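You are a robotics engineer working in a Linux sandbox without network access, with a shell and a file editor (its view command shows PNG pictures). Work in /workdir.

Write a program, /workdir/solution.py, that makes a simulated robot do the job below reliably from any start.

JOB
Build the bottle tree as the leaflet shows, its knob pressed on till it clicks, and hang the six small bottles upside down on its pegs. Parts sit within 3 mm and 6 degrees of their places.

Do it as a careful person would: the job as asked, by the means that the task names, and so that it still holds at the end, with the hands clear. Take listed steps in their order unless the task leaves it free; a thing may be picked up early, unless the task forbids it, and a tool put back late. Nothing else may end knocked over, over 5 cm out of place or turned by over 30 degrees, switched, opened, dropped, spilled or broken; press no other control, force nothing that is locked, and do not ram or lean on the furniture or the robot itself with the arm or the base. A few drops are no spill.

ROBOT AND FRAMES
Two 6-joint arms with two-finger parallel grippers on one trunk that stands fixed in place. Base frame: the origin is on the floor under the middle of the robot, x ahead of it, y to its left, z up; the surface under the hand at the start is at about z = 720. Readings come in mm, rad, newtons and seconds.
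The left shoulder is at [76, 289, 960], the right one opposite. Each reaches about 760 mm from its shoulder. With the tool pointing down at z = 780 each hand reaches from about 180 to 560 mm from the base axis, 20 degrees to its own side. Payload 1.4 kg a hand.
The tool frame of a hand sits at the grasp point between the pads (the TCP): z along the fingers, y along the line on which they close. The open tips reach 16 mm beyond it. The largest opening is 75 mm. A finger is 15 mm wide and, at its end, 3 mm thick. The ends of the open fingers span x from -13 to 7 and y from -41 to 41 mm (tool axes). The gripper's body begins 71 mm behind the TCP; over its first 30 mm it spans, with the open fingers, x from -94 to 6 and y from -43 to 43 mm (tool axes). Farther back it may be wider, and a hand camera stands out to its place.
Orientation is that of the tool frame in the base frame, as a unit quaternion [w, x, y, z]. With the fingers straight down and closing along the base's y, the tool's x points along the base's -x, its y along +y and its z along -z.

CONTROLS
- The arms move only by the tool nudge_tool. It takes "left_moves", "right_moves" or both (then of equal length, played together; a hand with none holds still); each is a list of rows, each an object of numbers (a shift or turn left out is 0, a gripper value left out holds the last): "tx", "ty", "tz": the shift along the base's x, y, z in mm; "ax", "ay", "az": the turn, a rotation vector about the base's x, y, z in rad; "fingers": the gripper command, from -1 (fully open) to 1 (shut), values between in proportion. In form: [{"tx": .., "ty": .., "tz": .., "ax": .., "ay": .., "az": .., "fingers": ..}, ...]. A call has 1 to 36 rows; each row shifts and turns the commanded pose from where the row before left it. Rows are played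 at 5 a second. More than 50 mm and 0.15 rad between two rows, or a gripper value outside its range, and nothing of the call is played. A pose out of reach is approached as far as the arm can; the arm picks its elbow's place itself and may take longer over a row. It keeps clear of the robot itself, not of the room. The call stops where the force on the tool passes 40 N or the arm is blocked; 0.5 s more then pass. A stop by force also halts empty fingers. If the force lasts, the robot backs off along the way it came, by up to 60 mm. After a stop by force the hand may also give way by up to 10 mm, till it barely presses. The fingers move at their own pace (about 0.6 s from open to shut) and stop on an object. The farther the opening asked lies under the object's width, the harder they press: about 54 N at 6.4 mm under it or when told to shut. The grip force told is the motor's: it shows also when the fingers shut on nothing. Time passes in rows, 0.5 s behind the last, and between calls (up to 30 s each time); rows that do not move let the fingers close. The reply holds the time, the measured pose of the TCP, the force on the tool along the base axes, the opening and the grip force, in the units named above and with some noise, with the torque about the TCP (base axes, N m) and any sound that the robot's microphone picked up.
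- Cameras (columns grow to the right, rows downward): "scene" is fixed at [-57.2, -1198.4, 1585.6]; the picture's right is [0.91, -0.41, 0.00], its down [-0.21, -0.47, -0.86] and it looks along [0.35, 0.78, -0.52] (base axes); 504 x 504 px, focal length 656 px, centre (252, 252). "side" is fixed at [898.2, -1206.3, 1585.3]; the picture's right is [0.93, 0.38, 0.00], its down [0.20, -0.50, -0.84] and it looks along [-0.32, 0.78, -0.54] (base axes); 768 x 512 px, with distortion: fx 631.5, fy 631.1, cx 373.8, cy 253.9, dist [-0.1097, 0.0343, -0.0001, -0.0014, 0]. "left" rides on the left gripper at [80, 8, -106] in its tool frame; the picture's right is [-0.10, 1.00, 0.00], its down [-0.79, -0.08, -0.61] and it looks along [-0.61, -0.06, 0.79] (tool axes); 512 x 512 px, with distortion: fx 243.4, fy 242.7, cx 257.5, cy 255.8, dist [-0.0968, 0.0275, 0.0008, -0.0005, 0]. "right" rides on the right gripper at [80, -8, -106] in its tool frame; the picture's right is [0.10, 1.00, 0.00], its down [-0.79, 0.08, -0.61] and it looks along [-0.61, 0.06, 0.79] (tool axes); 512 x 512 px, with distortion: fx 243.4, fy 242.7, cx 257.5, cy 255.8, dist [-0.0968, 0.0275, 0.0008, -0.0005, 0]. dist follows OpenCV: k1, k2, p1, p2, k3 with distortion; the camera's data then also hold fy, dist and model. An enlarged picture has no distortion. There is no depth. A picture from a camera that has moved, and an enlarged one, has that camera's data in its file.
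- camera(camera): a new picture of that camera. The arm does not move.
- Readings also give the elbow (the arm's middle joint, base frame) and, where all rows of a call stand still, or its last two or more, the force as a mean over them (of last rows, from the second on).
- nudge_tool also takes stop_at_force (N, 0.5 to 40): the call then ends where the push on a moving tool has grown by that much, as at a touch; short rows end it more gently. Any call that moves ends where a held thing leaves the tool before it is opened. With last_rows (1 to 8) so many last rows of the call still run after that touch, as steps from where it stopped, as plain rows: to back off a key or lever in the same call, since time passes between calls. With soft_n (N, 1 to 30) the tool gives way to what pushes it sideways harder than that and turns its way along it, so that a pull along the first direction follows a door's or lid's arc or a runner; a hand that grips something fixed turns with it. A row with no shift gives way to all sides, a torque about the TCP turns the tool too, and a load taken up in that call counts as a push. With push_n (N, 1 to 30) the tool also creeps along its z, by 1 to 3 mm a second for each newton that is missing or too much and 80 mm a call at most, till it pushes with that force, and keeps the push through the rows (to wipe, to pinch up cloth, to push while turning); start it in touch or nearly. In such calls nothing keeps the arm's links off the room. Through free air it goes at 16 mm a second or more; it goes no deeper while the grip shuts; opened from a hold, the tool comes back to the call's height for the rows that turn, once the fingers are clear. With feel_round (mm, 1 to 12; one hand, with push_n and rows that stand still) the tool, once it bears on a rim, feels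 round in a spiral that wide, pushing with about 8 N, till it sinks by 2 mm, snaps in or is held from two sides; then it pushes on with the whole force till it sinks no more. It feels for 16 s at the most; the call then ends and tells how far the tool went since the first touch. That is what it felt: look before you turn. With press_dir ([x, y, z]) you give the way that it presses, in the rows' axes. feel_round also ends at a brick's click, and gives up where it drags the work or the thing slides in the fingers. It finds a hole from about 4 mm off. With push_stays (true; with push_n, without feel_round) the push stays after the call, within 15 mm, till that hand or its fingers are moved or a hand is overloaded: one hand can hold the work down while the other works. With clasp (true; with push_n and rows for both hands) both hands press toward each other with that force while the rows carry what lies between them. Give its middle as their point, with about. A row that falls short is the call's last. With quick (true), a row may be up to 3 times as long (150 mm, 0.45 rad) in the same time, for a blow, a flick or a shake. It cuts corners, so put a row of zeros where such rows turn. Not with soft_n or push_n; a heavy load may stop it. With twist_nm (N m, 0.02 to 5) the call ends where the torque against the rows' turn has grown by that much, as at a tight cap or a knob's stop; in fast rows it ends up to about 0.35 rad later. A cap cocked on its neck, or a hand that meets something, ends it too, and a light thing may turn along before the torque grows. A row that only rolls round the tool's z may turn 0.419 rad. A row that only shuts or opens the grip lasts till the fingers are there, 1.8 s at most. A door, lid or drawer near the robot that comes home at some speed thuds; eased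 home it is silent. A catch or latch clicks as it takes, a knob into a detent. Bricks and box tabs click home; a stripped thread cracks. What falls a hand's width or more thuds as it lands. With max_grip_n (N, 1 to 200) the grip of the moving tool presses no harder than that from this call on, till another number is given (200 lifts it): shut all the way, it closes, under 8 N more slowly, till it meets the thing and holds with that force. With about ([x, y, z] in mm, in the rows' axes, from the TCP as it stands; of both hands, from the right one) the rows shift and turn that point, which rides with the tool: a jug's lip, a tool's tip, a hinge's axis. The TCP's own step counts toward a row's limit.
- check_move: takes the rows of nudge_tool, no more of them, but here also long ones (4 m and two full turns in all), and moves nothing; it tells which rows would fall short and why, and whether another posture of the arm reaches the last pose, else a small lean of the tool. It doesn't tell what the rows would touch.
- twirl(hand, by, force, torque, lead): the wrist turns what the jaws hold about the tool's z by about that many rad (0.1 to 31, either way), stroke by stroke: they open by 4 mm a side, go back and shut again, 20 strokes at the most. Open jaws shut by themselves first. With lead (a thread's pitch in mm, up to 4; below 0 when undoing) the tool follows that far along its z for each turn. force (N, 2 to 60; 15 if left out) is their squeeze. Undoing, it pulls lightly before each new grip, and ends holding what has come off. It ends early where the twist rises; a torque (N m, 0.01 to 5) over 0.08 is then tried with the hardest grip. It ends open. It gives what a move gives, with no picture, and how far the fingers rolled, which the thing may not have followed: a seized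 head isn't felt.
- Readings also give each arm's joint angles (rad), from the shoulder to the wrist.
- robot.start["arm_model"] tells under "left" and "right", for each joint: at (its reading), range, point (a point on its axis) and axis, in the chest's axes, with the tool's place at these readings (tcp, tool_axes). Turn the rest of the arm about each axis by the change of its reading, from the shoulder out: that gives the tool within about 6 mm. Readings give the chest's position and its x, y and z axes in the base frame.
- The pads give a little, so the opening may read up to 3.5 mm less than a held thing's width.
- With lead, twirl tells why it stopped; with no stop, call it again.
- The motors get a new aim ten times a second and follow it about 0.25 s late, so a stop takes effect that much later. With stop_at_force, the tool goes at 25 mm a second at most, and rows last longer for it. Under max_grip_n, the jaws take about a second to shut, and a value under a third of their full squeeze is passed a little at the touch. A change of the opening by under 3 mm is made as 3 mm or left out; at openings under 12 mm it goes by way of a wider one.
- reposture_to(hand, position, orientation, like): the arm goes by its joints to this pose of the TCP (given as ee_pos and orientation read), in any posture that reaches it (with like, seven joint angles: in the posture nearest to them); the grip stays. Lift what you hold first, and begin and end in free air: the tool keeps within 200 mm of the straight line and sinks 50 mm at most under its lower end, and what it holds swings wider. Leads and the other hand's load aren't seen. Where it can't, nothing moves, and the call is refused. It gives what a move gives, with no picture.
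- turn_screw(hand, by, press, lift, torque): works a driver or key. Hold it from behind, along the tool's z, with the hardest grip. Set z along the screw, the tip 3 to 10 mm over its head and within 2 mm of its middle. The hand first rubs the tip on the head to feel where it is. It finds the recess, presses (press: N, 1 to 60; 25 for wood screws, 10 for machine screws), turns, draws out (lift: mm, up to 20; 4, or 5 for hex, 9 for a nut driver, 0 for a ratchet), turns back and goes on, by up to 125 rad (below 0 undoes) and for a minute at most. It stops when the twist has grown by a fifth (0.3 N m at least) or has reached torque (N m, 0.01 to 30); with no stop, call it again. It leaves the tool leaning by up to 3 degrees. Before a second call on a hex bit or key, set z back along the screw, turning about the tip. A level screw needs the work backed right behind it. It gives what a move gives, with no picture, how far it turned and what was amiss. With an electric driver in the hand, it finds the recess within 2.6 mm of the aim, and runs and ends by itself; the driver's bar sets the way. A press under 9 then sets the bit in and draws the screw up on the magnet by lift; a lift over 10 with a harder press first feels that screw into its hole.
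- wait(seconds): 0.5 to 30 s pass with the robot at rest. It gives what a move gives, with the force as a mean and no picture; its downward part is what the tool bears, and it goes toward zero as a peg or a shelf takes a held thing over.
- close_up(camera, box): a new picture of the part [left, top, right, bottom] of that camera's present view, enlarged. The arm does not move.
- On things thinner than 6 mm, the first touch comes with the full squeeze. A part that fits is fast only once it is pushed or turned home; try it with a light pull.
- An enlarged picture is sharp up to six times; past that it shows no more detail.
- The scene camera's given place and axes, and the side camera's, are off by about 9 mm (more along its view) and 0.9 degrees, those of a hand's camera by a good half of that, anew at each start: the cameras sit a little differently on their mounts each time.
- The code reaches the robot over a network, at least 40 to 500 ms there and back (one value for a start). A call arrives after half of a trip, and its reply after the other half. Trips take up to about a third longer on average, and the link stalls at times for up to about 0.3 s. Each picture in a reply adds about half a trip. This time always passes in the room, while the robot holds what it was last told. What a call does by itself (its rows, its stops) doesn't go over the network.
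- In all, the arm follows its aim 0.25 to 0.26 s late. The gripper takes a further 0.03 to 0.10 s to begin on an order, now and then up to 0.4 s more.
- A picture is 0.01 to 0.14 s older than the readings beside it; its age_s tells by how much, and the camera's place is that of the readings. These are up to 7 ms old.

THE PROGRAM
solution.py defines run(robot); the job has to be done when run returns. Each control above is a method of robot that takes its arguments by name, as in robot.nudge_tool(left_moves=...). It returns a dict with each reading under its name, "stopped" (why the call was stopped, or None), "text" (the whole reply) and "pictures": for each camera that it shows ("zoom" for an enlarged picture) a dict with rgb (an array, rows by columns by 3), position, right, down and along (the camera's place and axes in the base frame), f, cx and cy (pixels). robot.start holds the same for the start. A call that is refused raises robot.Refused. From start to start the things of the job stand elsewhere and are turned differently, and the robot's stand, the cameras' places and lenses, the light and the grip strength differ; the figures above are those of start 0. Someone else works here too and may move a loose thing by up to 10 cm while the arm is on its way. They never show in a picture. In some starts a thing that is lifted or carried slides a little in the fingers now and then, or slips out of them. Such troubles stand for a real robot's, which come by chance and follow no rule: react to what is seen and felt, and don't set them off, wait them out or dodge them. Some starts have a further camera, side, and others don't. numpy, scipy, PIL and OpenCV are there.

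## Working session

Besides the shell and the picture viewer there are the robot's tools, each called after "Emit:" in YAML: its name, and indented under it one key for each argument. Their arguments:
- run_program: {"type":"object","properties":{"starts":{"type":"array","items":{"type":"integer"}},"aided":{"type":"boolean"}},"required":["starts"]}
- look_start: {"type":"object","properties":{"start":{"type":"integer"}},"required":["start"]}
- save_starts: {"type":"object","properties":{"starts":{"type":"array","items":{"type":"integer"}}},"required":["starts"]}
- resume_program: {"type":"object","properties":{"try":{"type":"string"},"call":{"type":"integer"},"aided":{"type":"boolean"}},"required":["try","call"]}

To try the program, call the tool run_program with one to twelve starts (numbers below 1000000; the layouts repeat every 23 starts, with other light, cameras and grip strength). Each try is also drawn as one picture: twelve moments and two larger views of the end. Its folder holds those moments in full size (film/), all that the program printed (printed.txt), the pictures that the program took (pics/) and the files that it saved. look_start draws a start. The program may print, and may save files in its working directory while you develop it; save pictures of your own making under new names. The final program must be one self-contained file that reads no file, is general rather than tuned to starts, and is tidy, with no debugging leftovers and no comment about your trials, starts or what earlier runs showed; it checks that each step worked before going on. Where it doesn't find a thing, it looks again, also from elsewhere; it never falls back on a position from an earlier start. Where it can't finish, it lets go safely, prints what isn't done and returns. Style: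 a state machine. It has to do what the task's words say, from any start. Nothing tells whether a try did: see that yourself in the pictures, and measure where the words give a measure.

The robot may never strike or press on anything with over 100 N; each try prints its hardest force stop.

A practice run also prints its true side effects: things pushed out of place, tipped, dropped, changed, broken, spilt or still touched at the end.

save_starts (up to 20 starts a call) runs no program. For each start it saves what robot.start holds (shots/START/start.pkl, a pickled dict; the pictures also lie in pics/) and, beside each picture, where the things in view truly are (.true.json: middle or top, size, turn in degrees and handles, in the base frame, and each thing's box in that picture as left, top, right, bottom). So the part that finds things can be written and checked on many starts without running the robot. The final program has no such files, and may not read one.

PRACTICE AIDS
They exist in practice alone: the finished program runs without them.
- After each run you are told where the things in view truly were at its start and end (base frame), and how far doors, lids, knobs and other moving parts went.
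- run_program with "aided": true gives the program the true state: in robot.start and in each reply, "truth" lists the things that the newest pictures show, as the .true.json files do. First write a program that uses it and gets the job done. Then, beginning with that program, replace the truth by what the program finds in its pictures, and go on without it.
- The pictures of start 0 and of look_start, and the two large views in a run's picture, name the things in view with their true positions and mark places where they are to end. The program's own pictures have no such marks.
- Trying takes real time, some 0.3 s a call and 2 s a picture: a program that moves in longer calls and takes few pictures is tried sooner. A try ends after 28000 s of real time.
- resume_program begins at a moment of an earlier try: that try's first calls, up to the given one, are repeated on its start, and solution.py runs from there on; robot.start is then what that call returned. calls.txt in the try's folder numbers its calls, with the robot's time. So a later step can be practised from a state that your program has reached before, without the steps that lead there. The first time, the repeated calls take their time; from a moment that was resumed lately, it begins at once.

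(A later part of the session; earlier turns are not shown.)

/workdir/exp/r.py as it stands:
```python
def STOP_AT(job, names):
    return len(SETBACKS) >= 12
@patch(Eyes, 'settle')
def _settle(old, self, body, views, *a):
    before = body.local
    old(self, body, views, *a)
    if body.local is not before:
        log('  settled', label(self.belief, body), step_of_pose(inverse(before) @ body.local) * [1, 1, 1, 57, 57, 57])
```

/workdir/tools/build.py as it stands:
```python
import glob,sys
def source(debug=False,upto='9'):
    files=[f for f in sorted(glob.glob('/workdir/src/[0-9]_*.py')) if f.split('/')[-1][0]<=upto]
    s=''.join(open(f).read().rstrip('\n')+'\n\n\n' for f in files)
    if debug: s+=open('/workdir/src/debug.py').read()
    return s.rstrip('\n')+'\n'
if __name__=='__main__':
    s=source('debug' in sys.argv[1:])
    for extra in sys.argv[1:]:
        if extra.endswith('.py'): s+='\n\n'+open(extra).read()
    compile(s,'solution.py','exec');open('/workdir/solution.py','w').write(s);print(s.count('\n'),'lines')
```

```bash
cd /workdir && sed -n 100,565p src/7_planner.py
```

```text
         tip=shift(z=BOTTLE_LENGTH) @ FLIP, depth=PEG_LENGTH - SOCKET_DEPTH, stays=62,
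         slump=shift(-1.1, 0, 1) @ spin(1, 6 * DEG), forces=(3, 5), twist=5 * DEG, play=(0.7, 1.5, 0.02, 0.001)))}

TURNING_HOLDS = [Hold(grasp_at(84, lean, 8, roll + more), 48, 61, cost) for lean, cost in (*FROM_ABOVE, (-138, 0.5))
                 for roll in range(0, 360, 60) for more in (-15, -7, 0, 7, 15)]


@dataclass(eq=False)
class Seat:
    """A place on the tree: where the tip of its part ends, in the frame of the owner."""
    kind: Kind
    owner: Body
    frame: np.ndarray
    part: Body = None


@dataclass
class Pick:
    """A hand's hold on a part; grasp is that of the hold, spun about the part's axis."""
    hand: str
    part: Body
    hold: Hold
    grasp: np.ndarray


@dataclass
class Fitting:
    """turn: by how much the tree has to be turned first; frame: the seat's, spun as the tip will be."""
    hand: str
    hold: Hold
    seat: Seat
    turn: float
    frame: np.ndarray

    def sitting(self, out):
        """The pose, in the seat's owner, of the part when it is let go so far out."""
        frame, kind = self.seat.frame, self.seat.kind
        return frame @ shift(z=out) @ kind.slump @ inverse(frame) @ self.frame @ inverse(kind.tip)


BACK_OFF, STAND_OFF, LIFT = 70.0, 30.0, 55.0
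TRAVEL_MARGIN, LEAST_MARGIN, HAND_GAP = 28.0, 3.0, 6.0
NO_BALLS = np.zeros((1, 4))
MAST = np.array([[10, 0, 1000, 0, 0, 1, 90, 0, 600]], float)
PLATFORM_FRONT, PLATFORM_TOP, LEAFLET_FRONT, LEAFLET_TOP = 160.0, 910.0, 735.0, 1060.0
RESTS = [(300, 330, 1020, -25, 60, 0), (270, 400, 1050, -30, 55, 0), (240, 540, 1060, -5, 45, 0)]
CAMERA = np.array([80.0, 0.0, -106.0])
HAND_CORNERS = np.array([(0, 0, 0, 0), (88, 0, -117, 0), (-90, 0, -60, 0), (-44, 0, -190, 0)], float)
TREE_RADIUS, HANDY_COLUMN, TABLE_FRONT = 175.0, 520.0, 260.0
EASY_REACH, FULL_REACH, REACH_DOUBT = 735.0, 764.0, 40.0
GLASS_HEIGHTS, PART_HEIGHTS = (300.0, 350.0), (420.0,)
NOTHING = (np.inf, None)


def stance(hand, x, y, z, yaw, pitch, roll):
    """Joint angles for a pose given for the left hand, in degrees, and mirrored for the right."""
    side = SIDE[hand]
    return joints_for(hand, shift(x, side * y, z) @ spin(2, side * yaw * DEG) @ spin(1, pitch * DEG)
                      @ spin(0, side * roll * DEG) @ pose(TOOL[:3, :3]))[0]


def part_balls(shape):
    """Balls that about fill a part."""
    balls = []
    for x, y, z, *axis, radius, _, half in shape.solids:
        centre, axis = np.array([x, y, z]), np.array(axis)
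        size = min(radius, half)
        balls += [(*centre + along * axis, size)
                  for along in np.linspace(size - half, half - size, int(2 * (half - size) / size) + 1)]
        if radius > 10:
            across = unit(np.cross(axis, (0.6, 0.8, 0)))
            balls += [(*centre + end * (half - 3) * axis
                       + (radius - 3) * (np.cos(angle) * across + np.sin(angle) * np.cross(axis, across)), 3)
                      for end in (-1, 1) for angle in np.arange(6) * 60 * DEG]
    return np.array(balls)


def sight_line(target, radius):
    """Balls along the hand camera's line of sight toward a point of the tool frame."""
    return np.c_[CAMERA + np.outer(np.linspace(0.2, 0.9, 14), target - CAMERA), np.full(14, radius)]


def ball_gaps(balls, others):
    """Distance of each ball's centre from the nearest of the other balls."""
    a, b = balls[..., :3], np.swapaxes(others[..., :3], -1, -2)
    square = (a ** 2).sum(-1, keepdims=True) - 2 * a @ b + (b ** 2).sum(-2, keepdims=True)
    return (np.sqrt(np.abs(square)) - others[..., None, :, 3]).min(-1)


def least(options):
    return min(options, key=lambda option: option[0], default=NOTHING)


def cheapest(costs, clearance_of):
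    """The total cost and index of the best candidate that keeps clear; narrow gaps cost extra."""
    best = NOTHING
    for flat in np.argsort(costs, axis=None)[:600]:
        index = np.unravel_index(flat, costs.shape)
        if costs[index] + 0.1 >= best[0]:
            break
        gap = clearance_of(*index)
        if gap > LEAST_MARGIN:
            best = least([best, (costs[index] + 5 * np.exp(-gap / 6), index)])
    return best


class Planner:
    """Chooses grasps, turns of the tree and ways, in the true joint angles of the belief."""

    def __init__(self, belief, foot):
        self.belief, self.foot = belief, foot
        self.random = np.random.default_rng(0)
        self.failed, self.came_by = [], {hand: np.zeros((0, 6)) for hand in SIDE}

    def turned(self, angle):
        """The motion of the tree when it is turned about its column."""
        middle = pose(place=self.belief.pose(self.foot)[:3, 3])
        return middle @ spin(2, angle) @ inverse(middle)

    def leeway(self, way, far, *without):
        """A small shift that takes the tree up to so far in a direction, as far as there is room for it."""
        column = self.belief.pose(self.foot)[:3, 3] + 15 * UP
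        shifts = np.array(sorted(((x, y, 0.0) for x in range(-48, 49, 8) for y in range(-36, 37, 12)), key=norm))
        shifts = shifts[shifts[:, 0] >= min(TABLE_FRONT + TRAY - column[0], 0)]
        room = distances(column + shifts, self.solids(*self.belief.riders(self.foot), *without))
        costs = (far - shifts @ way).clip(0) + 0.3 * norm(shifts)
        return shifts[np.where(room >= min(room[0], TREE_RADIUS), costs, np.inf).argmin()]

    def solids(self, *without, motion=HERE):
        """All that is in the way, after a motion of the tree."""
        belief = self.belief
        return np.vstack([MAST] + [
            carry_solids((motion if belief.rides_on(body, self.foot) else HERE) @ belief.pose(body), body.shape.solids)
            for body in belief.things() if body not in without])

    def loaded_hand(self, hand, opening):
        part = self.belief.held(hand)
        return np.vstack([hand_balls(opening), *([carry_balls(part.local, part_balls(part.shape))] if part else [])])

    def rest(self, hand):
        """Where an idle arm waits: clear of all that the tree can sweep, and with a view of it."""
        sweep = np.array([[*carry(self.belief.pose(self.foot), 160 * UP), *UP, TREE_RADIUS, 0, 160]])
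        for place in RESTS:
            q = stance(hand, *place)
            balls = arm_balls(hand, q, self.loaded_hand(hand, OPEN))
            if (distances(balls[:, :3], sweep) - balls[:, 3]).min() > 45:
                break
        return q

    def resting_balls(self, hand):
        return arm_balls(hand, self.rest(hand), hand_balls(OPEN))

    @staticmethod
    def clearance(hand, q, tool_balls, solids, other_arm, far=LEAFLET_FRONT):
        """The narrowest gap around an arm; far is how far ahead it may reach, short of the leaflet."""
        balls = arm_balls(hand, q, tool_balls)
        x, z = balls[..., 0], balls[..., 2]
        links = balls.shape[-2] - len(tool_balls)
        fingertips = balls[..., 3] < 2.5
        gaps = np.minimum.reduce([distances(balls[..., :3], solids), z - TABLE + 4 * fingertips,
                                  np.maximum(x - PLATFORM_FRONT, z - PLATFORM_TOP),
                                  np.maximum(far - x, z - LEAFLET_TOP) + TRAVEL_MARGIN,
                                  ball_gaps(balls, other_arm) - HAND_GAP]) - balls[..., 3]
        gaps[..., :links] -= 10
        tool = balls[..., links:, :]
        outer = tool[..., tool_balls[:, 0] > 30, :]
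        return np.concatenate([gaps, ball_gaps(tool, SHOULDER_BALLS) - tool[..., 3],
                               ball_gaps(outer, balls[..., :links - 3, :]) - outer[..., 3] + 15], -1).min(-1)

    def effort(self, hand, poses):
        """Joint angles for rows of tool poses, and how awkward the worst pose of each row is."""
        q, room = joints_for(hand, poses)
        read = q - self.belief.errors[hand][:6]
        room = np.minimum(room, np.minimum(read - JOINT_LOW, JOINT_HIGH - read).min(-1))
        cost = 5 * np.exp(-room.clip(0) / 0.15) + 0.6 * q[..., 4] ** 2 + 0.15 * q[..., 5] ** 2
        return q, np.where(room > 0.07, cost, np.inf).max(-1)

    def pick(self, hand, parts, hold):
        """The best way for a hand to take one of the parts in this hold.

        A part that seems just out of the nearer hand's reach is worth a closer look, so it counts as just in reach.
        """
        belief, spins = self.belief, KINDS[parts[0].shape].spins
        places = np.array([belief.pose(part) for part in parts])
        out = (places[:, :3, 3] - SHOULDER[hand]) * LEVEL
        beyond = (norm(out) - FULL_REACH).clip(0, REACH_DOUBT) * (SIDE[hand] * places[:, 1, 3] > 0)
        places[:, :3, 3] -= unit(out) * beyond[:, None]
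        grasps = (places[:, None] @ spins @ hold.grasp)[:, :, None]
        q, costs = self.effort(hand, np.concatenate(
            [grasps @ shift(z=-BACK_OFF * np.array([1, 0.5, 0.2, 0.09 * hold.tight])), hold.lifted(grasps)], 2))
        costs += hold.cost + norm(places[:, None, :2, 3] - belief.pose(self.foot)[:2, 3]) / 150
        costs += np.array([[3 * self.failed.count((hand, part, hold))] for part in parts])
        costs[hold.tight & (grasps[:, :, 0, 2, 2] > -0.45)] = np.inf
        if np.isinf(costs).all():
            return NOTHING
        solids, others = self.solids(), [self.solids(part) for part in parts]
        balls, other_arm = hand_balls(hold.opening), self.resting_balls(OTHER[hand])
        sight = sight_line(BACK_OFF * UP, 0)[:, :3]

        def gap(k, s):
            far = max(LEAFLET_FRONT, places[k, 0, 3] + 45)
            view = distances(carry(grasps[k, s, 0] @ shift(z=-BACK_OFF), sight), others[k]).min()
            return min(self.clearance(hand, q[k, s, :4], balls, solids, other_arm, far).min(),
                       self.clearance(hand, q[k, s, 4], balls, others[k], other_arm, far),
                       max(view, LEAST_MARGIN + 0.1))

        cost, index = cheapest(costs, gap)
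        return (cost, Pick(hand, parts[index[0]], hold, spins[index[1]] @ hold.grasp)) if index else NOTHING

    def spot(self, body):
        """Where the middle of a thing is, seen from above."""
        return carry(self.belief.pose(body), body.shape.middle * UP) * LEVEL

    def elbow_room(self, part):
        """How far from the tree's column an arm can stay on its way to a part."""
        return max(pass_by(shoulder * LEVEL, self.spot(part)[None], self.spot(self.foot)).item()
                   for shoulder in SHOULDER.values())

    def outlying(self):
        """A bottle at the edge of reach, if there is one, and then those that the arm has to pass over."""
        bottles = self.belief.things(BOTTLE)
        for spot in map(self.spot, bottles):
            shoulder = LEVEL * SHOULDER['left' if spot[1] > 0 else 'right']
            if norm(spot - shoulder) > EASY_REACH:
                passed = [bottle for bottle in bottles if pass_by(shoulder, spot[None], self.spot(bottle)) < 85]
                return sorted(passed, key=lambda bottle: norm(self.spot(bottle) - spot))
        return []

    def is_upright(self, part):
        return self.belief.pose(part)[2, 2] > 0.9

    def touches_tray(self, part):
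        return norm(carry(self.belief.relation(self.foot, part)[0], part.shape.corners)[:, :2]).min() < TRAY + 15

    def picks(self, groups):
        """For the first group of parts that has any: the best pick of each hand and hold, cheapest first."""
        kind = KINDS[groups[0][0].shape]
        attempts = [(parts, self.is_upright(parts[0])) for parts in groups]
        for parts, as_usual in attempts + [(parts, False) for parts, upright in attempts if upright]:
            holds = kind.standing if as_usual else dict.fromkeys(
                [*kind.standing, *kind.fitting, *kind.fallen, *kind.makeshifts(self.random)])
            found = [self.pick(hand, parts, hold) for hand in SIDE for hold in holds]
            if least(found)[1]:
                return sorted((option for option in found if option[1]), key=lambda option: option[0])
        return []

    def order(self, parts):
        """The parts in groups, first those that get harder to reach as the tree grows."""
        if parts[0].shape is BOTTLE:
            return [[part] for part in sorted(parts, key=self.elbow_room)]
        nested = [part for part in parts if part.parent]
        return sorted([nested] * bool(nested) + [[part] for part in parts if not part.parent],
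                      key=lambda group: not self.touches_tray(group[0]))

    def fitting(self, hand, hold, grasp, part, seats, turns):
        """The best way to set a part, held so, on one of the seats, after one of the turns."""
        kind = seats[0].kind
        frames = np.array([seat.frame @ kind.spins for seat in seats])
        owners = np.array([self.belief.pose(seat.owner) for seat in seats])
        tips = self.turned(turns)[:, None, None] @ (owners[:, None] @ frames)
        tip_to_tool = inverse(kind.tip) @ grasp
        outs = shift(z=np.array([kind.depth + STAND_OFF, kind.depth, kind.depth / 2, 0, 0]))
        backs = shift(z=-BACK_OFF * np.array([0, 0, 0, 0, 1]))
        q, costs = self.effort(hand, tips[..., None, :, :] @ (outs @ tip_to_tool @ backs))
        costs += ((turns != 0) * (6 if part.parent in SIDE else 2.5) + 1.2 * np.abs(turns))[:, None, None]
        balls, other_arm = hand_balls(hold.opening), self.resting_balls(OTHER[hand])
        sight = sight_line(inverse(tip_to_tool)[:3, 3], -4)[:-3]
        solids = {}

        def gap(t, k, s):
            if t not in solids:
                solids[t] = self.solids(part, motion=self.turned(turns[t]))
            return min(self.clearance(hand, q[t, k, s], balls, solids[t], other_arm).min(),
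                       self.clearance(hand, q[t, k, s, 1], np.vstack([balls, sight]), solids[t], other_arm))

        cost, index = cheapest(costs, gap)
        return (cost, Fitting(hand, hold, seats[index[1]], turns[index[0]], frames[index[1:]])) if index else NOTHING

    def route(self, picks, seats, turns):
        """The easiest pick and fitting that go together, directly or by a hand-over, if there are any."""
        options = {}
        for cost, pick in picks:
            ways = [(pick.hand, pick.hold, pick.grasp)]
            if pick.hold not in seats[0].kind.fitting:
                cost += 3
                ways = [(OTHER[pick.hand], hold, hold.grasp) for hold in seats[0].kind.fitting]
            for hand, hold, grasp in ways:
                if (hand, hold) not in options and cost < least(options.values())[0]:
                    more, fitting = self.fitting(hand, hold, grasp, pick.part, seats, turns)
                    options[hand, hold] = cost + more + hold.cost, (pick, fitting)
        cost, plan = least(options.values())
        return plan if cost < np.inf else (picks[0][1], None)

    def turning(self, tier, angle, aside):
        """The grasp on the tier that gets the tree farthest toward a turn and shift, and its motions; or None."""
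        holds, options = TURNING_HOLDS, []
        shares = np.array([1, 0.75, 0.5, 0.34, 0.2])
        stages = np.outer(shares, np.linspace(0, 1, 6))
        motions = pose(place=stages[..., None] * aside) @ self.turned(stages * angle)
        grasps = np.array([hold.grasp for hold in holds])
        tools = motions[:, None] @ (self.belief.pose(tier) @ grasps)[:, None]
        tools = np.concatenate([tools, tools[:, :, [0, 0, 5, 5]] @ shift(z=-BACK_OFF * np.array([1, 0.5, 0.5, 1]))], 2)
        balls, solids = hand_balls(holds[0].opening), {}
        for hand in [hand for hand in SIDE if not self.belief.held(hand)]:
            other_arm = self.resting_balls(OTHER[hand])
            q, costs = self.effort(hand, tools)
            costs += np.array([hold.cost for hold in holds]) + 5 / shares[:, None]

            def gap(k, g):
                gaps = []
                for step, poses in ((0, [0, 6, 7]), (2, [2]), (3, [3]), (5, [5, 8, 9])):
                    if (k, step) not in solids:
                        solids[k, step] = self.solids(motion=motions[k, step])
                    gaps.append(self.clearance(hand, q[k, g, poses], balls, solids[k, step], other_arm).min())
                    if gaps[-1] < LEAST_MARGIN:
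                        break
                return min(gaps)

            cost, index = cheapest(costs, gap)
            if index:
                options.append((cost, (Pick(hand, tier, holds[index[1]], grasps[index[1]]), motions[index[0], 1:])))
        return least(options)[1]

    def free_spot(self, pick, rest):
        """A pose on the table for the part in a hand, well clear of other things and easy to take from."""
        hand, part, kind = pick.hand, pick.part, KINDS[pick.part.shape]
        x, y, yaw = self.random.uniform((370, -520, 0), (560, 400, 2 * np.pi), (500, 3)).T
        spots, solids = shift(x, y, TABLE) @ spin(2, yaw), self.solids(part)
        room = distances(spots[:, :3, 3] + 15 * UP, solids) - norm(carry(rest, part.shape.corners)[:, :2]).max()
        spots, room = spots[room > 30], room[room > 30]
        places = spots[:, None] @ rest @ kind.spins
        tools = (shift(z=4 * pick.hold.tight) @ places @ inverse(part.local))[:, :, None]
        q, costs = self.effort(hand, np.concatenate([tools, tools @ shift(z=-BACK_OFF), shift(z=LIFT) @ tools], 2))
        taker = hand if part.shape is BOTTLE else OTHER[hand]
        retaking = [self.effort(taker, (places @ hold.grasp)[:, :, None])[1].min(1) + hold.cost
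                    for hold in (kind.standing if rest is HERE else kind.fallen[:12])]
        apart, carried = (norm(spots[:, :3, 3] * LEVEL - self.spot(body)) for body in (self.foot, part))
        costs += (np.min(retaking, 0).clip(max=20) - room.clip(max=100) / 25 - apart.clip(max=300) / 50
                  + carried / 200)[:, None]
        balls, other_arm = hand_balls(pick.hold.opening), self.resting_balls(OTHER[hand])
        index = cheapest(costs, lambda k, s: self.clearance(hand, q[k, s], balls, solids, other_arm).min())[1]
        return places[index] if index else None

    def meeting(self, pick, wanted):
        """Joint angles for the hand that holds a part, and the pick by which the other takes it; or None."""
        giver, taker, part, kind = pick.hand, OTHER[pick.hand], pick.part, KINDS[pick.part.shape]
        giving_hand, taking_hand = hand_balls(pick.hold.opening), hand_balls(wanted.opening)
        beside = carry_balls(part.local @ kind.spins @ wanted.grasp, taking_hand)
        clash = (ball_gaps(beside, giving_hand) - beside[..., 3]).min(1) < HAND_GAP + LEAST_MARGIN
        if clash.all():
            return None
        x, y, z, *angles = self.random.uniform((340, -250, 880, 50, 20, 0), (540, 250, 1150, 150, 110, 360), (700, 6)).T
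        yaw, tilt, turn = np.array(angles) * DEG
        by_its_top = inverse(part.local)[2, 3] > wanted.grasp[2, 3]
        held = (shift(x, y, z) @ spin(2, SIDE[giver] * yaw) @ spin(1, tilt) @ spin(2, turn)
                @ (HERE if by_its_top else FLIP) @ shift(z=-part.shape.middle[2]))[:, None] @ kind.spins
        backs = shift(z=-BACK_OFF * np.array([0, 0.5, 1]))
        solids, loaded = self.solids(part), self.loaded_hand(giver, pick.hold.opening)

        def in_the_open(hand, tools):
            q, costs = self.effort(hand, tools[:, :, None] @ backs)
            corners = carry(tools[np.isfinite(costs)][:, None] @ backs[::2], HAND_CORNERS[:, :3])
            costs[np.isfinite(costs)] += np.where(distances(corners, solids).min((1, 2)) > 42, 0, np.inf)
            return q, costs

        given, giving = in_the_open(giver, held @ inverse(part.local))
        taken, taking = in_the_open(taker, held @ wanted.grasp)
        column = self.belief.pose(self.foot)[:3, 3] - SHOULDER[giver]
        bearing = np.arctan2(column[1], column[0])
        giving += 9 * ((given[..., 0, 0] - bearing) * np.sign(bearing - self.belief.joints[giver][0])).clip(0)
        costs = giving[:, :, None] + taking[:, None] + (((z - TABLE) / 280) ** 5 - 1.5 * np.cos(tilt))[:, None, None]
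        costs[:, [np.roll(clash, g) for g in range(len(clash))]] = np.inf
        costs += costs > costs.min((1, 2), keepdims=True) + 0.02

        def gap(k, g, t):
            giving_arm = arm_balls(giver, given[k, g, 0], giving_hand)
            taking_arm = arm_balls(taker, taken[k, t, 0], taking_hand)
            return min(self.clearance(giver, given[k, g], loaded, solids, self.resting_balls(taker)).min() - 20,
                       self.clearance(taker, taken[k, t], taking_hand, solids, NO_BALLS).min() - 15,
                       self.clearance(taker, taken[k, t], taking_hand, MAST, giving_arm).min(),
                       self.clearance(giver, given[k, g], giving_hand, MAST, taking_arm).min())

        index = cheapest(costs, gap)[1]
        if index:
            k, g, t = index
            return given[k, g, 0], Pick(taker, part, wanted, kind.spins[t - g] @ wanted.grasp)

    def other_arm(self, hand):
        other = OTHER[hand]
        return arm_balls(other, self.belief.joints[other], hand_balls(self.belief.postures[other].opening))

    def allows(self, hand, poses, opening, margin):
        """Which of the tool poses a hand can take as things stand."""
        q, costs = self.effort(hand, poses[..., None, :, :])
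        solids = self.solids(self.belief.held(hand))
        gaps = self.clearance(hand, q[..., 0, :], hand_balls(opening), solids, self.other_arm(hand))
        return np.isfinite(costs) & (gaps > margin)

    def way(self, hand, goal, opening):
        """Corners of a path to the goal. If there is room, a part stays over the table, and glass stays low."""
        part = self.belief.held(hand)
        heights = () if part is None else GLASS_HEIGHTS if part.shape is BOTTLE else PART_HEIGHTS
        limits = [(TABLE_FRONT + 35, TABLE + height, (1, 1, 0.8)) for height in heights]
        for front, ceiling, shares in (*limits, (-np.inf, np.inf, (1, 1, 1, 0.7, 0.5))):
            corners = self.way_within(hand, goal, opening, front, ceiling, TRAVEL_MARGIN * np.array(shares))
            if corners is not None:
                self.came_by[hand] = corners[:-1]
                return corners
        raise Setback(f'there is no free way for the {hand} arm')

    def way_within(self, hand, goal, opening, front, ceiling, margins):
        """A path that keeps its load within bounds and keeps a margin, wherever its ends allow that."""
        part = self.belief.held(hand)
        balls, solids, other_arm = self.loaded_hand(hand, opening), self.solids(part), self.other_arm(hand)
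        ends = np.array([self.belief.joints[hand], goal])
        end_balls = arm_balls(hand, ends, balls)
        far = max(LEAFLET_FRONT, end_balls[..., 0].max() + 10)
        end_gaps = self.clearance(hand, ends, balls, solids, other_arm, far)

        def apart(a, b):
            return norm(arm_balls(hand, a, HAND_CORNERS)[..., :3] - arm_balls(hand, b, HAND_CORNERS)[..., :3]).max(-1)

        def load_at(q):
            middle = tool_pose(hand, q) @ (part.local @ shift(z=part.shape.middle[2]) if part else HERE)
            return middle[..., 0, 3], middle[..., 2, 3]

        def in_bounds(q):
            (x, z), (end_x, end_z) = load_at(q), load_at(ends)
            return (x > min(front, end_x.min() - 12)) & (z < max(ceiling, end_z.max() + 12))

        def is_clear(q, margin):
            needed = np.minimum(margin, (end_gaps - 2.5 + 0.12 * apart(q[:, None], ends)).min(1))
            return self.clearance(hand, q, balls, solids, other_arm, far) >= needed

        tools = tool_pose(hand, ends)[:, None]
        eased = np.concatenate([shift(z=np.array([50, 110, 190])) @ tools, tools @ shift(z=np.array([-50, -110])),
                                shift(x=np.array([-60, -120]), z=90) @ tools], 1).reshape(-1, 4, 4)
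        nodes, blocked = np.vstack([ends, self.came_by[hand]]), set()
        for margin in margins:
            q, room = joints_for(hand, eased)
            nodes = np.vstack([nodes, q[(room > 0.08) & in_bounds(q) & is_clear(q, margin)][:25]])
            costs = apart(nodes[:, None], nodes) + 60 * norm(nodes[:, None] - nodes) + 25
            costs[~in_bounds((nodes[:, None] + nodes) / 2)] = np.inf
            passed = set()
            for edge in blocked if margin == TRAVEL_MARGIN else ():
                costs[edge] = costs[edge[::-1]] = np.inf
            for _ in range(150):
                lengths, previous = dijkstra(costs, indices=1, return_predecessors=True)
                if np.isinf(lengths[0]):
                    break
                route = [0]
                while route[-1] != 1:
                    route.append(previous[route[-1]])
                for edge in zip(route, route[1:]):
                    line = np.linspace(*nodes[list(edge)], int(costs[edge] / 18) + 2)
                    if edge not in passed and not is_clear(line, margin).all():
                        costs[edge] = costs[edge[::-1]] = np.inf
                        blocked.add(edge)
                        break
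                    passed.add(edge)
                else:
                    return nodes[route]
            between = ends[0] + self.random.uniform(size=(100, 1)) * (ends[1] - ends[0])
            eased = (shift(*self.random.uniform((-150, -80, -20), (30, 80, 230), (100, 3)).T)
                     @ tool_pose(hand, between + self.random.normal(0, 0.15, (100, 6))))
        return None
```

```bash
cd /workdir && export OMP_NUM_THREADS=1 OPENBLAS_NUM_THREADS=1 && python tools/build.py debug exp/r.py && cp -r src tmp/src_030; df -h /workdir | tail -1
```

```text
2963 lines
/dev/vda        252G   46G   36G  56% /
```

Emit:
run_program:
  starts: [306,308,309,310,311,312,313,314]

```text
start 306: the program ran to its end; ended at 997 s after 711 calls; force stops 0; side effects: none; picture: runs/030_start306/film.png
truly, at the start (base frame, mm): bottle tree foot middle [470.0, -71.0, 785.0], turned -74.0 degrees; upper tier middle [379.0, 384.0, 768.0], turned 93.0 degrees; draining peg middle [342.0, 263.0, 785.0], turned -111.0 degrees; small sauce bottle middle [485.0, -379.0, 800.0], turned 113.0 degrees; draining peg middle [389.0, 245.0, 785.0], turned -111.0 degrees; small sauce bottle middle [375.0, -481.0, 800.0], turned 78.0 degrees; draining peg middle [324.0, 216.0, 785.0], turned -111.0 degrees; small sauce bottle middle [576.0, -449.0, 800.0], turned -94.0 degrees; draining peg middle [371.0, 198.0, 785.0], turned -111.0 degrees; small sauce bottle middle [679.0, -94.0, 800.0], turned -112.0 degrees; draining peg middle [306.0, 169.0, 785.0], turned -111.0 degrees; small sauce bottle middle [636.0, -300.0, 800.0], turned 98.0 degrees; draining peg middle [353.0, 151.0, 785.0], turned -111.0 degrees; small sauce bottle middle [464.0, -297.0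, 800.0], turned -160.0 degrees; top knob middle [621.0, 335.0, 738.0], turned 11.0 degrees; peg holder middle [347.0, 207.0, 740.0], turned -111.0 degrees
truly, at the end (base frame, mm): bottle tree foot middle [465.0, -72.0, 785.0], turned 97.0 degrees; upper tier middle [472.0, -80.0, 878.0], turned -143.0 degrees; small sauce bottle middle [362.0, -84.0, 955.0], turned -21.0 degrees; small sauce bottle middle [506.0, 23.0, 956.0], turned -54.0 degrees; small sauce bottle middle [526.0, -155.0, 956.0], turned 110.0 degrees; small sauce bottle middle [425.0, -167.0, 854.0], turned -11.0 degrees; small sauce bottle middle [402.0, 11.0, 853.0], turned -98.0 degrees; small sauce bottle middle [568.0, -59.0, 853.0], turned -102.0 degrees; top knob middle [465.0, -71.0, 933.0], turned 138.0 degrees; peg holder middle [349.0, 207.0, 740.0], turned -112.0 degrees
The bottle tree is built and the six bottles hang on it.
calls 711 t 991 cpu 72 {'survey': 4, 'turn': 4, 'fetch': 14, 'enter': 14, 'regrip': 0, 'put_down': 0, 'check': 14} ['the peg does not show where it should', 'a part is no longer on the tree']

start 308: the program ran to its end; ended at 830 s after 606 calls; force stops 0; side effects: none; picture: runs/030_start308/film.png
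truly, at the start (base frame, mm): bottle tree foot middle [398.0, 158.0, 785.0], turned -83.0 degrees; upper tier middle [566.0, 381.0, 768.0], turned 99.0 degrees; draining peg middle [300.0, 470.0, 785.0], turned -84.0 degrees; small sauce bottle middle [453.0, -161.0, 800.0], turned -139.0 degrees; draining peg middle [349.0, 476.0, 785.0], turned -84.0 degrees; small sauce bottle middle [678.0, 89.0, 800.0], turned 88.0 degrees; draining peg middle [305.0, 420.0, 785.0], turned -84.0 degrees; small sauce bottle middle [380.0, -49.0, 800.0], turned 114.0 degrees; draining peg middle [355.0, 426.0, 785.0], turned -84.0 degrees; small sauce bottle middle [625.0, -287.0, 800.0], turned 148.0 degrees; draining peg middle [311.0, 371.0, 785.0], turned -84.0 degrees; small sauce bottle middle [567.0, -49.0, 800.0], turned -125.0 degrees; draining peg middle [361.0, 376.0, 785.0], turned -84.0 degrees; small sauce bottle middle [664.0, -187.0, 800.0], turned 85.0 degrees; top knob middle [502.0, 575.0, 738.0], turned 123.0 degrees; peg holder middle [330.0, 423.0, 740.0], turned -84.0 degrees
truly, at the end (base frame, mm): bottle tree foot middle [412.0, 149.0, 785.0], turned -14.0 degrees; upper tier middle [402.0, 146.0, 878.0], turned 105.0 degrees; small sauce bottle middle [486.0, 76.0, 955.0], turned -167.0 degrees; small sauce bottle middle [512.0, 177.0, 853.0], turned 84.0 degrees; small sauce bottle middle [339.0, 221.0, 853.0], turned 45.0 degrees; small sauce bottle middle [440.0, 248.0, 956.0], turned -47.0 degrees; small sauce bottle middle [387.0, 48.0, 853.0], turned 178.0 degrees; small sauce bottle middle [313.0, 120.0, 956.0], turned 81.0 degrees; top knob middle [412.0, 149.0, 933.0], turned 138.0 degrees; peg holder middle [334.0, 424.0, 740.0],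 turned -84.0 degrees
The bottle tree is built and the six bottles hang on it.
calls 606 t 829 cpu 57 {'survey': 1, 'turn': 1, 'fetch': 14, 'enter': 14, 'regrip': 0, 'put_down': 0, 'check': 14} []

start 309: the program ran to its end; ended at 978 s after 656 calls; force stops 0; side effects: none; picture: runs/030_start309/film.png
truly, at the start (base frame, mm): bottle tree foot middle [447.0, -109.0, 785.0], turned -5.0 degrees; upper tier middle [612.0, 94.0, 768.0], turned 158.0 degrees; draining peg middle [423.0, 209.0, 785.0], turned -74.0 degrees; small sauce bottle middle [332.0, -421.0, 800.0], turned -155.0 degrees; draining peg middle [471.0, 223.0, 785.0], turned -74.0 degrees; small sauce bottle middle [435.0, -519.0, 800.0], turned 71.0 degrees; draining peg middle [437.0, 161.0, 785.0], turned -74.0 degrees; small sauce bottle middle [285.0, -648.0, 800.0], turned -85.0 degrees; draining peg middle [485.0, 175.0, 785.0], turned -74.0 degrees; small sauce bottle middle [312.0, -511.0, 800.0], turned 21.0 degrees; draining peg middle [451.0, 113.0, 785.0], turned -74.0 degrees; small sauce bottle middle [451.0, -398.0, 800.0], turned -144.0 degrees; draining peg middle [499.0, 127.0, 785.0], turned -74.0 degrees; small sauce bottle middle [648.0, -364.0, 800.0], turned -145.0 degrees; top knob middle [608.0, 216.0, 738.0], turned -112.0 degrees; peg holder middle [461.0, 168.0, 740.0], turned -74.0 degrees
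truly, at the end (base frame, mm): bottle tree foot middle [444.0, -83.0, 785.0], turned -111.0 degrees; upper tier middle [442.0, -73.0, 878.0], turned 10.0 degrees; small sauce bottle middle [346.0, -48.0, 853.0], turned -111.0 degrees; small sauce bottle middle [427.0, 19.0, 955.0], turned 169.0 degrees; small sauce bottle middle [365.0, -149.0, 956.0], turned -70.0 degrees; small sauce bottle middle [540.0, -119.0, 955.0], turned -110.0 degrees; small sauce bottle middle [460.0, -186.0, 853.0], turned -79.0 degrees; small sauce bottle middle [524.0, -18.0, 853.0], turned -73.0 degrees; top knob middle [443.0, -84.0, 933.0], turned 123.0 degrees; peg holder middle [462.0, 167.0, 740.0], turned -74.0 degrees
The bottle tree is built and the six bottles hang on it.
calls 656 t 977 cpu 67 {'survey': 1, 'turn': 4, 'fetch': 14, 'enter': 14, 'regrip': 0, 'put_down': 0, 'check': 14} []

start 310: the program ran to its end; ended at 930 s after 695 calls; force stops 0; side effects: none; picture: runs/030_start310/film.png
truly, at the start (base frame, mm): bottle tree foot middle [598.0, -88.0, 785.0], turned 86.0 degrees; upper tier middle [674.0, 160.0, 768.0], turned -140.0 degrees; draining peg middle [468.0, 215.0, 785.0], turned -78.0 degrees; small sauce bottle middle [420.0, -286.0, 800.0], turned 172.0 degrees; draining peg middle [517.0, 225.0, 785.0], turned -78.0 degrees; small sauce bottle middle [393.0, -96.0, 800.0], turned 107.0 degrees; draining peg middle [478.0, 166.0, 785.0], turned -78.0 degrees; small sauce bottle middle [500.0, -311.0, 800.0], turned 55.0 degrees; draining peg middle [527.0, 176.0, 785.0], turned -78.0 degrees; small sauce bottle middle [441.0, -502.0, 800.0], turned 121.0 degrees; draining peg middle [488.0, 117.0, 785.0], turned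 -78.0 degrees; small sauce bottle middle [699.0, -285.0, 800.0], turned 53.0 degrees; draining peg middle [537.0, 128.0, 785.0], turned -78.0 degrees; small sauce bottle middle [632.0, -408.0, 800.0], turned -172.0 degrees; top knob middle [638.0, 279.0, 738.0], turned -157.0 degrees; peg holder middle [503.0, 171.0, 740.0], turned -78.0 degrees
truly, at the end (base frame, mm): bottle tree foot middle [508.0, -83.0, 785.0], turned -22.0 degrees; upper tier middle [498.0, -85.0, 878.0], turned 98.0 degrees; small sauce bottle middle [406.0, -98.0, 955.0], turned -128.0 degrees; small sauce bottle middle [611.0, -68.0, 853.0], turned -35.0 degrees; small sauce bottle middle [445.0, -1.0, 853.0], turned 64.0 degrees; small sauce bottle middle [547.0, 11.0, 956.0], turned 150.0 degrees; small sauce bottle middle [470.0, -180.0, 853.0], turned 57.0 degrees; small sauce bottle middle [571.0, -165.0, 956.0], turned 151.0 degrees; top knob middle [509.0, -83.0, 933.0], turned 0.0 degrees; peg holder middle [502.0, 172.0, 740.0], turned -78.0 degrees
The bottle tree is built and the six bottles hang on it.
calls 695 t 930 cpu 71 {'survey': 1, 'turn': 6, 'fetch': 17, 'enter': 14, 'regrip': 0, 'put_down': 1, 'check': 14} ['the knob has moved', 'the knob has moved']

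start 311: the program ran to its end; ended at 891 s after 652 calls; force stops 0; side effects: none; picture: runs/030_start311/film.png
truly, at the start (base frame, mm): bottle tree foot middle [500.0, -49.0, 785.0], turned -93.0 degrees; upper tier middle [572.0, 186.0, 768.0], turned 88.0 degrees; draining peg middle [414.0, 254.0, 785.0], turned -121.0 degrees; small sauce bottle middle [511.0, -277.0, 800.0], turned -23.0 degrees; draining peg middle [457.0, 228.0, 785.0], turned -121.0 degrees; small sauce bottle middle [383.0, -499.0, 800.0], turned 97.0 degrees; draining peg middle [388.0, 211.0, 785.0], turned -121.0 degrees; small sauce bottle middle [679.0, -374.0, 800.0], turned -34.0 degrees; draining peg middle [431.0, 185.0, 785.0], turned -121.0 degrees; small sauce bottle middle [707.0, -173.0, 800.0], turned -159.0 degrees; draining peg middle [363.0, 168.0, 785.0], turned -121.0 degrees; small sauce bottle middle [398.0, -269.0, 800.0], turned -149.0 degrees; draining peg middle [406.0, 142.0, 785.0], turned -121.0 degrees; small sauce bottle middle [437.0, -380.0, 800.0], turned -43.0 degrees; top knob middle [549.0, 448.0, 738.0], turned 165.0 degrees; peg holder middle [410.0, 198.0, 740.0], turned -121.0 degrees
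truly, at the end (base frame, mm): bottle tree foot middle [487.0, -36.0, 785.0], turned 94.0 degrees; upper tier middle [492.0, -26.0, 878.0], turned -26.0 degrees; small sauce bottle middle [590.0, -29.0, 853.0], turned -15.0 degrees; small sauce bottle middle [532.0, 57.0, 956.0], turned -77.0 degrees; small sauce bottle middle [384.0, -43.0, 955.0], turned 104.0 degrees; small sauce bottle middle [441.0, -129.0, 853.0], turned -12.0 degrees; small sauce bottle middle [429.0, 50.0, 853.0], turned -127.0 degrees; small sauce bottle middle [545.0, -121.0, 955.0], turned -23.0 degrees; top knob middle [487.0, -36.0, 933.0], turned -56.0 degrees; peg holder middle [410.0, 197.0, 740.0], turned -121.0 degrees
The bottle tree is built and the six bottles hang on it.
calls 652 t 891 cpu 66 {'survey': 1, 'turn': 4, 'fetch': 14, 'enter': 14, 'regrip': 0, 'put_down': 0, 'check': 14} []

start 312: the program ran to its end; ended at 966 s after 777 calls; force stops 0; side effects: none; picture: runs/030_start312/film.png
truly, at the start (base frame, mm): bottle tree foot middle [485.0, -162.0, 785.0], turned -171.0 degrees; upper tier middle [617.0, 98.0, 768.0], turned -162.0 degrees; draining peg middle [418.0, 191.0, 785.0], turned -100.0 degrees; small sauce bottle middle [408.0, -378.0, 800.0], turned 136.0 degrees; draining peg middle [468.0, 182.0, 785.0], turned -100.0 degrees; small sauce bottle middle [358.0, -493.0, 800.0], turned -159.0 degrees; draining peg middle [410.0, 141.0, 785.0], turned -100.0 degrees; small sauce bottle middle [604.0, -602.0, 800.0], turned 40.0 degrees; draining peg middle [459.0, 133.0, 785.0], turned -100.0 degrees; small sauce bottle middle [499.0, -430.0, 800.0], turned 41.0 degrees; draining peg middle [401.0, 92.0, 785.0],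 turned -100.0 degrees; small sauce bottle middle [710.0, -217.0, 800.0], turned -147.0 degrees; draining peg middle [450.0, 84.0, 785.0], turned -100.0 degrees; small sauce bottle middle [822.0, -227.0, 800.0], turned 79.0 degrees; top knob middle [616.0, 330.0, 738.0], turned 44.0 degrees; peg holder middle [434.0, 137.0, 740.0], turned -100.0 degrees
truly, at the end (base frame, mm): bottle tree foot middle [480.0, -132.0, 785.0], turned -173.0 degrees; upper tier middle [481.0, -143.0, 878.0], turned -173.0 degrees; small sauce bottle middle [466.0, -29.0, 853.0], turned -140.0 degrees; small sauce bottle middle [384.0, -92.0, 955.0], turned 35.0 degrees; small sauce bottle middle [562.0, -70.0, 955.0], turned -137.0 degrees; small sauce bottle middle [397.0, -195.0, 853.0], turned -109.0 degrees; small sauce bottle middle [575.0, -171.0, 854.0], turned -101.0 degrees; small sauce bottle middle [493.0, -235.0, 956.0], turned 172.0 degrees; top knob middle [479.0, -132.0, 933.0], turned 7.0 degrees; peg holder middle [433.0, 139.0, 740.0], turned -102.0 degrees
The bottle tree is built and the six bottles hang on it.
calls 777 t 965 cpu 74 {'survey': 3, 'turn': 4, 'fetch': 18, 'enter': 14, 'regrip': 0, 'put_down': 2, 'check': 14} ['the right hand cannot reach there', 'the knob is not where it was', 'the peg does not show where it should']

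start 313: the program ran to its end; ended at 1226 s after 916 calls; force stops 0; side effects: none; picture: runs/030_start313/film.png
truly, at the start (base frame, mm): bottle tree foot middle [413.0, 3.0, 785.0], turned 1.0 degrees; upper tier middle [564.0, 248.0, 768.0], turned -3.0 degrees; draining peg middle [404.0, 314.0, 785.0], turned -89.0 degrees; small sauce bottle middle [416.0, -249.0, 800.0], turned -35.0 degrees; draining peg middle [454.0, 316.0, 785.0], turned -89.0 degrees; small sauce bottle middle [635.0, -106.0, 800.0], turned 167.0 degrees; draining peg middle [405.0, 264.0, 785.0], turned -89.0 degrees; small sauce bottle middle [486.0, -330.0, 800.0], turned 103.0 degrees; draining peg middle [455.0, 266.0, 785.0], turned -89.0 degrees; small sauce bottle middle [600.0, 137.0, 800.0], turned -95.0 degrees; draining peg middle [407.0, 214.0, 785.0], turned -89.0 degrees; small sauce bottle middle [609.0, -324.0, 800.0], turned 171.0 degrees; draining peg middle [457.0, 216.0, 785.0], turned -89.0 degrees; small sauce bottle middle [337.0, -378.0, 800.0], turned 144.0 degrees; top knob middle [389.0, 470.0, 738.0], turned -172.0 degrees; peg holder middle [430.0, 265.0, 740.0], turned -89.0 degrees
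truly, at the end (base frame, mm): bottle tree foot middle [409.0, -10.0, 785.0], turned -149.0 degrees; upper tier middle [414.0, -19.0, 878.0], turned -149.0 degrees; small sauce bottle middle [355.0, 79.0, 853.0], turned 51.0 degrees; small sauce bottle middle [358.0, -100.0, 853.0], turned 92.0 degrees; small sauce bottle middle [461.0, -99.0, 955.0], turned -173.0 degrees; small sauce bottle middle [512.0, -8.0, 853.0], turned 3.0 degrees; small sauce bottle middle [305.0, -12.0, 955.0], turned -61.0 degrees; small sauce bottle middle [459.0, 79.0, 956.0], turned 167.0 degrees; top knob middle [408.0, -10.0, 933.0], turned -36.0 degrees; peg holder middle [431.0, 264.0, 740.0], turned -89.0 degrees
Not done: the last check; a part is no longer on the tree.
calls 916 t 1225 cpu 217 {'survey': 4, 'turn': 3, 'fetch': 14, 'enter': 14, 'regrip': 1, 'put_down': 0, 'check': 15} ['a part is no longer on the tree', 'a part is no longer on the tree', 'a part is no longer on the tree', 'a part is no longer on the tree']

start 314: the program ran to its end; ended at 1259 s after 709 calls; force stops 0; side effects: none; picture: runs/030_start314/film.png
truly, at the start (base frame, mm): bottle tree foot middle [519.0, 8.0, 785.0], turned -5.0 degrees; upper tier middle [384.0, 465.0, 768.0], turned -40.0 degrees; draining peg middle [534.0, 335.0, 785.0], turned -117.0 degrees; small sauce bottle middle [518.0, -241.0, 800.0], turned -156.0 degrees; draining peg middle [579.0, 312.0, 785.0], turned -117.0 degrees; small sauce bottle middle [419.0, -335.0, 800.0], turned -30.0 degrees; draining peg middle [511.0, 291.0, 785.0], turned -117.0 degrees; small sauce bottle middle [741.0, -261.0, 800.0], turned -142.0 degrees; draining peg middle [556.0, 268.0, 785.0],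 turned -117.0 degrees; small sauce bottle middle [438.0, -208.0, 800.0], turned -175.0 degrees; draining peg middle [489.0, 246.0, 785.0], turned -117.0 degrees; small sauce bottle middle [556.0, -356.0, 800.0], turned -158.0 degrees; draining peg middle [533.0, 223.0, 785.0], turned -117.0 degrees; small sauce bottle middle [780.0, -363.0, 800.0], turned -44.0 degrees; top knob middle [656.0, 339.0, 738.0], turned 25.0 degrees; peg holder middle [534.0, 279.0, 740.0], turned -117.0 degrees
truly, at the end (base frame, mm): bottle tree foot middle [502.0, -14.0, 785.0], turned -132.0 degrees; upper tier middle [492.0, -18.0, 878.0], turned 108.0 degrees; small sauce bottle middle [601.0, 18.0, 853.0], turned 132.0 degrees; small sauce bottle middle [580.0, -83.0, 955.0], turned 133.0 degrees; small sauce bottle middle [425.0, 55.0, 853.0], turned -93.0 degrees; small sauce bottle middle [482.0, -116.0, 853.0], turned 34.0 degrees; small sauce bottle middle [524.0, 87.0, 956.0], turned -144.0 degrees; small sauce bottle middle [404.0, -47.0, 955.0], turned 140.0 degrees; top knob middle [502.0, -14.0, 933.0], turned -92.0 degrees; peg holder middle [534.0, 279.0, 740.0], turned -117.0 degrees
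The bottle tree is built and the six bottles hang on it.
calls 709 t 1256 cpu 71 {'survey': 1, 'turn': 4, 'fetch': 14, 'enter': 14, 'regrip': 1, 'put_down': 0, 'check': 15} []
```

```bash
cd /workdir; grep -n "== inspect" runs/030_start313/log.txt; n=$(grep -n "== inspect" runs/030_start313/log.txt | head -1 | cut -d: -f1); tail -n +$n runs/030_start313/log.txt | grep -E "==|confirm|SETBACK|settled|find|found" | cut -c1-150 | head -70
```

```text
1046:== inspect @655 t962 cpu64 
1078:== inspect @706 t1008 cpu89 
1128:== inspect @810 t1115 cpu153 
1177:== inspect @910 t1219 cpu215 
== inspect @655 t962 cpu64 
  confirm foot0 True
  confirm tier0 True
  confirm knob0 True
  confirm bott0 False
  confirm bott1 True
  confirm bott2 True
  confirm bott3 True
  confirm bott4 True
  confirm bott5 True
  !! SETBACK a part is no longer on the tree
== recover @660 t966 cpu65 
== choose @660 t966 cpu65 
== survey @661 t966 cpu65 
  confirm foot0 True
  confirm bott0 False
  find bott0 False [ 336.9 -143.   912. ] yaw -119 up -0.74
  confirm bott0 False
  find bott0 False [ 337.  -143.1  912.1] yaw -119 up -0.74
  confirm bott0 True
== choose @705 t1008 cpu89 
== inspect @706 t1008 cpu89 
  confirm foot0 True
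  confirm tier0 True
  confirm knob0 True
  confirm bott0 False
  confirm bott1 True
  confirm bott2 True
  confirm bott3 True
  confirm bott4 True
  confirm bott5 True
  !! SETBACK a part is no longer on the tree
== recover @712 t1015 cpu90 
== choose @712 t1015 cpu90 
== survey @713 t1015 cpu90 
  confirm foot0 True
  settled bott0 [ 0.7 -0.1  4.6  0.4 -0.4 -0.4]
  confirm bott0 False
  find bott0 False [ 338.7 -141.   908.4] yaw -119 up -0.73
  confirm bott0 False
  find bott0 False [ 338.4 -140.8  908.4] yaw -119 up -0.73
  confirm bott0 False
  find bott0 False [ 338.4 -140.8  908.4] yaw -119 up -0.73
  confirm bott0 False
  find bott0 False [ 338.4 -140.8  908.4] yaw -119 up -0.73
  confirm bott0 False
  find bott0 False [ 338.4 -140.8  908.4] yaw -119 up -0.73
  confirm bott0 True
== choose @809 t1115 cpu153 
== inspect @810 t1115 cpu153 
  confirm foot0 True
  confirm tier0 True
  confirm knob0 True
  confirm bott0 False
  confirm bott1 True
  confirm bott2 True
  confirm bott3 True
  confirm bott4 True
  confirm bott5 True
  !! SETBACK a part is no longer on the tree
== recover @816 t1121 cpu155 
== choose @816 t1121 cpu155 
== survey @817 t1121 cpu155 
  confirm foot0 True
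  confirm bott0 False
  find bott0 False [ 338.5 -140.8  908.4] yaw -119 up -0.73
  confirm bott0 False
  find bott0 False [ 338.4 -140.8  908.5] yaw -119 up -0.73
  confirm bott0 False
  find bott0 False [ 338.4 -140.8  908.5] yaw -119 up -0.73
```

```bash
cd /workdir && n=$(grep -n "== inspect" runs/030_start306/log.txt | head -1 | cut -d: -f1); tail -n +$n runs/030_start306/log.txt | grep -E "==|confirm.*(False|None)|SETBACK|settled|find|found" | cut -c1-150 | head -20; for s in 310 312; do echo --- $s; grep -E "^== (fetch|put_down|gather|regrip|survey|turn)|SETBACK" runs/030_start$s/log.txt | cut -c1-80 | tr '\n' ';'; echo; done
```

```text
== inspect @696 t988 cpu68 
  settled bott4 [-1.3  1.2 -0.4  0.2 -0.4 -0.1]
  confirm bott4 False
  !! SETBACK a part is no longer on the tree
== recover @701 t991 cpu70 
== choose @701 t991 cpu70 
== survey @702 t991 cpu70 
  settled bott4 [-0.7  1.2 -0.9  0.   0.2 -1.1]
== choose @706 t991 cpu71 
== inspect @707 t991 cpu71 
--- 310
== survey @10 t12 cpu0 ;== fetch @15 t12 cpu11 left tier0;== fetch @46 t58 cpu14 left knob0;  !! SETBACK the knob has moved;== fetch @49 t63 cpu15 left knob0;  !! SETBACK the knob has moved;== fetch @52 t65 cpu15 left knob0;== put_down @58 t74 cpu15 ;== fetch @66 t86 cpu16 right knob0;== fetch @106 t131 cpu19 left peg1;== fetch @143 t170 cpu22 right peg3;== turn @175 t208 cpu24 ;== fetch @187 t225 cpu25 left peg0;== fetch @223 t261 cpu28 left peg2;== fetch @267 t319 cpu31 right peg5;== turn @310 t380 cpu35 ;== fetch @323 t398 cpu35 left peg4;== fetch @364 t452 cpu39 right bott0;== fetch @410 t518 cpu43 left bott2;== turn @450 t574 cpu46 ;== fetch @464 t593 cpu47 right bott3;== fetch @514 t674 cpu52 right bott4;== turn @556 t736 cpu55 ;== fetch @570 t756 cpu56 right bott1;== turn @616 t820 cpu60 ;==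 turn @630 t842 cpu61 ;== fetch @643 t857 cpu62 right bott5;
--- 312
== survey @10 t12 cpu0 ;== gather @15 t12 cpu11 ;== fetch @15 t12 cpu11 right bott2;== put_down @29 t39 cpu12 ;== gather @41 t49 cpu13 ;== fetch @41 t49 cpu13 right bott3;  !! SETBACK the right hand cannot reach there;== gather @54 t63 cpu14 ;== fetch @54 t63 cpu14 right bott3;== put_down @63 t74 cpu14 ;== fetch @71 t87 cpu15 left tier0;== fetch @102 t124 cpu18 left knob0;  !! SETBACK the knob is not where it was;== survey @109 t129 cpu19 ;== fetch @114 t129 cpu20 left knob0;== fetch @145 t166 cpu22 right peg1;== fetch @177 t202 cpu25 right peg0;== fetch @213 t240 cpu27 right peg3;== fetch @249 t284 cpu30 left peg2;== fetch @317 t354 cpu36 right peg5;== fetch @356 t411 cpu39 left peg4;== fetch @403 t475 cpu43 right bott0;== turn @452 t543 cpu48 ;== fetch @466 t562 cpu49 right bott1;== turn @512 t625 cpu53 ;== fetch @526 t649 cpu54 right bott2;  !! SETBACK the peg does not show where it should;== survey @554 t695 cpu57 ;== fetch @588 t721 cpu60 right bott5;== turn @645 t792 cpu64 ;== fetch @659 t811 cpu64 right bott4;== turn @710 t876 cpu68 ;== fetch @724 t895 cpu68 left bott3;
```

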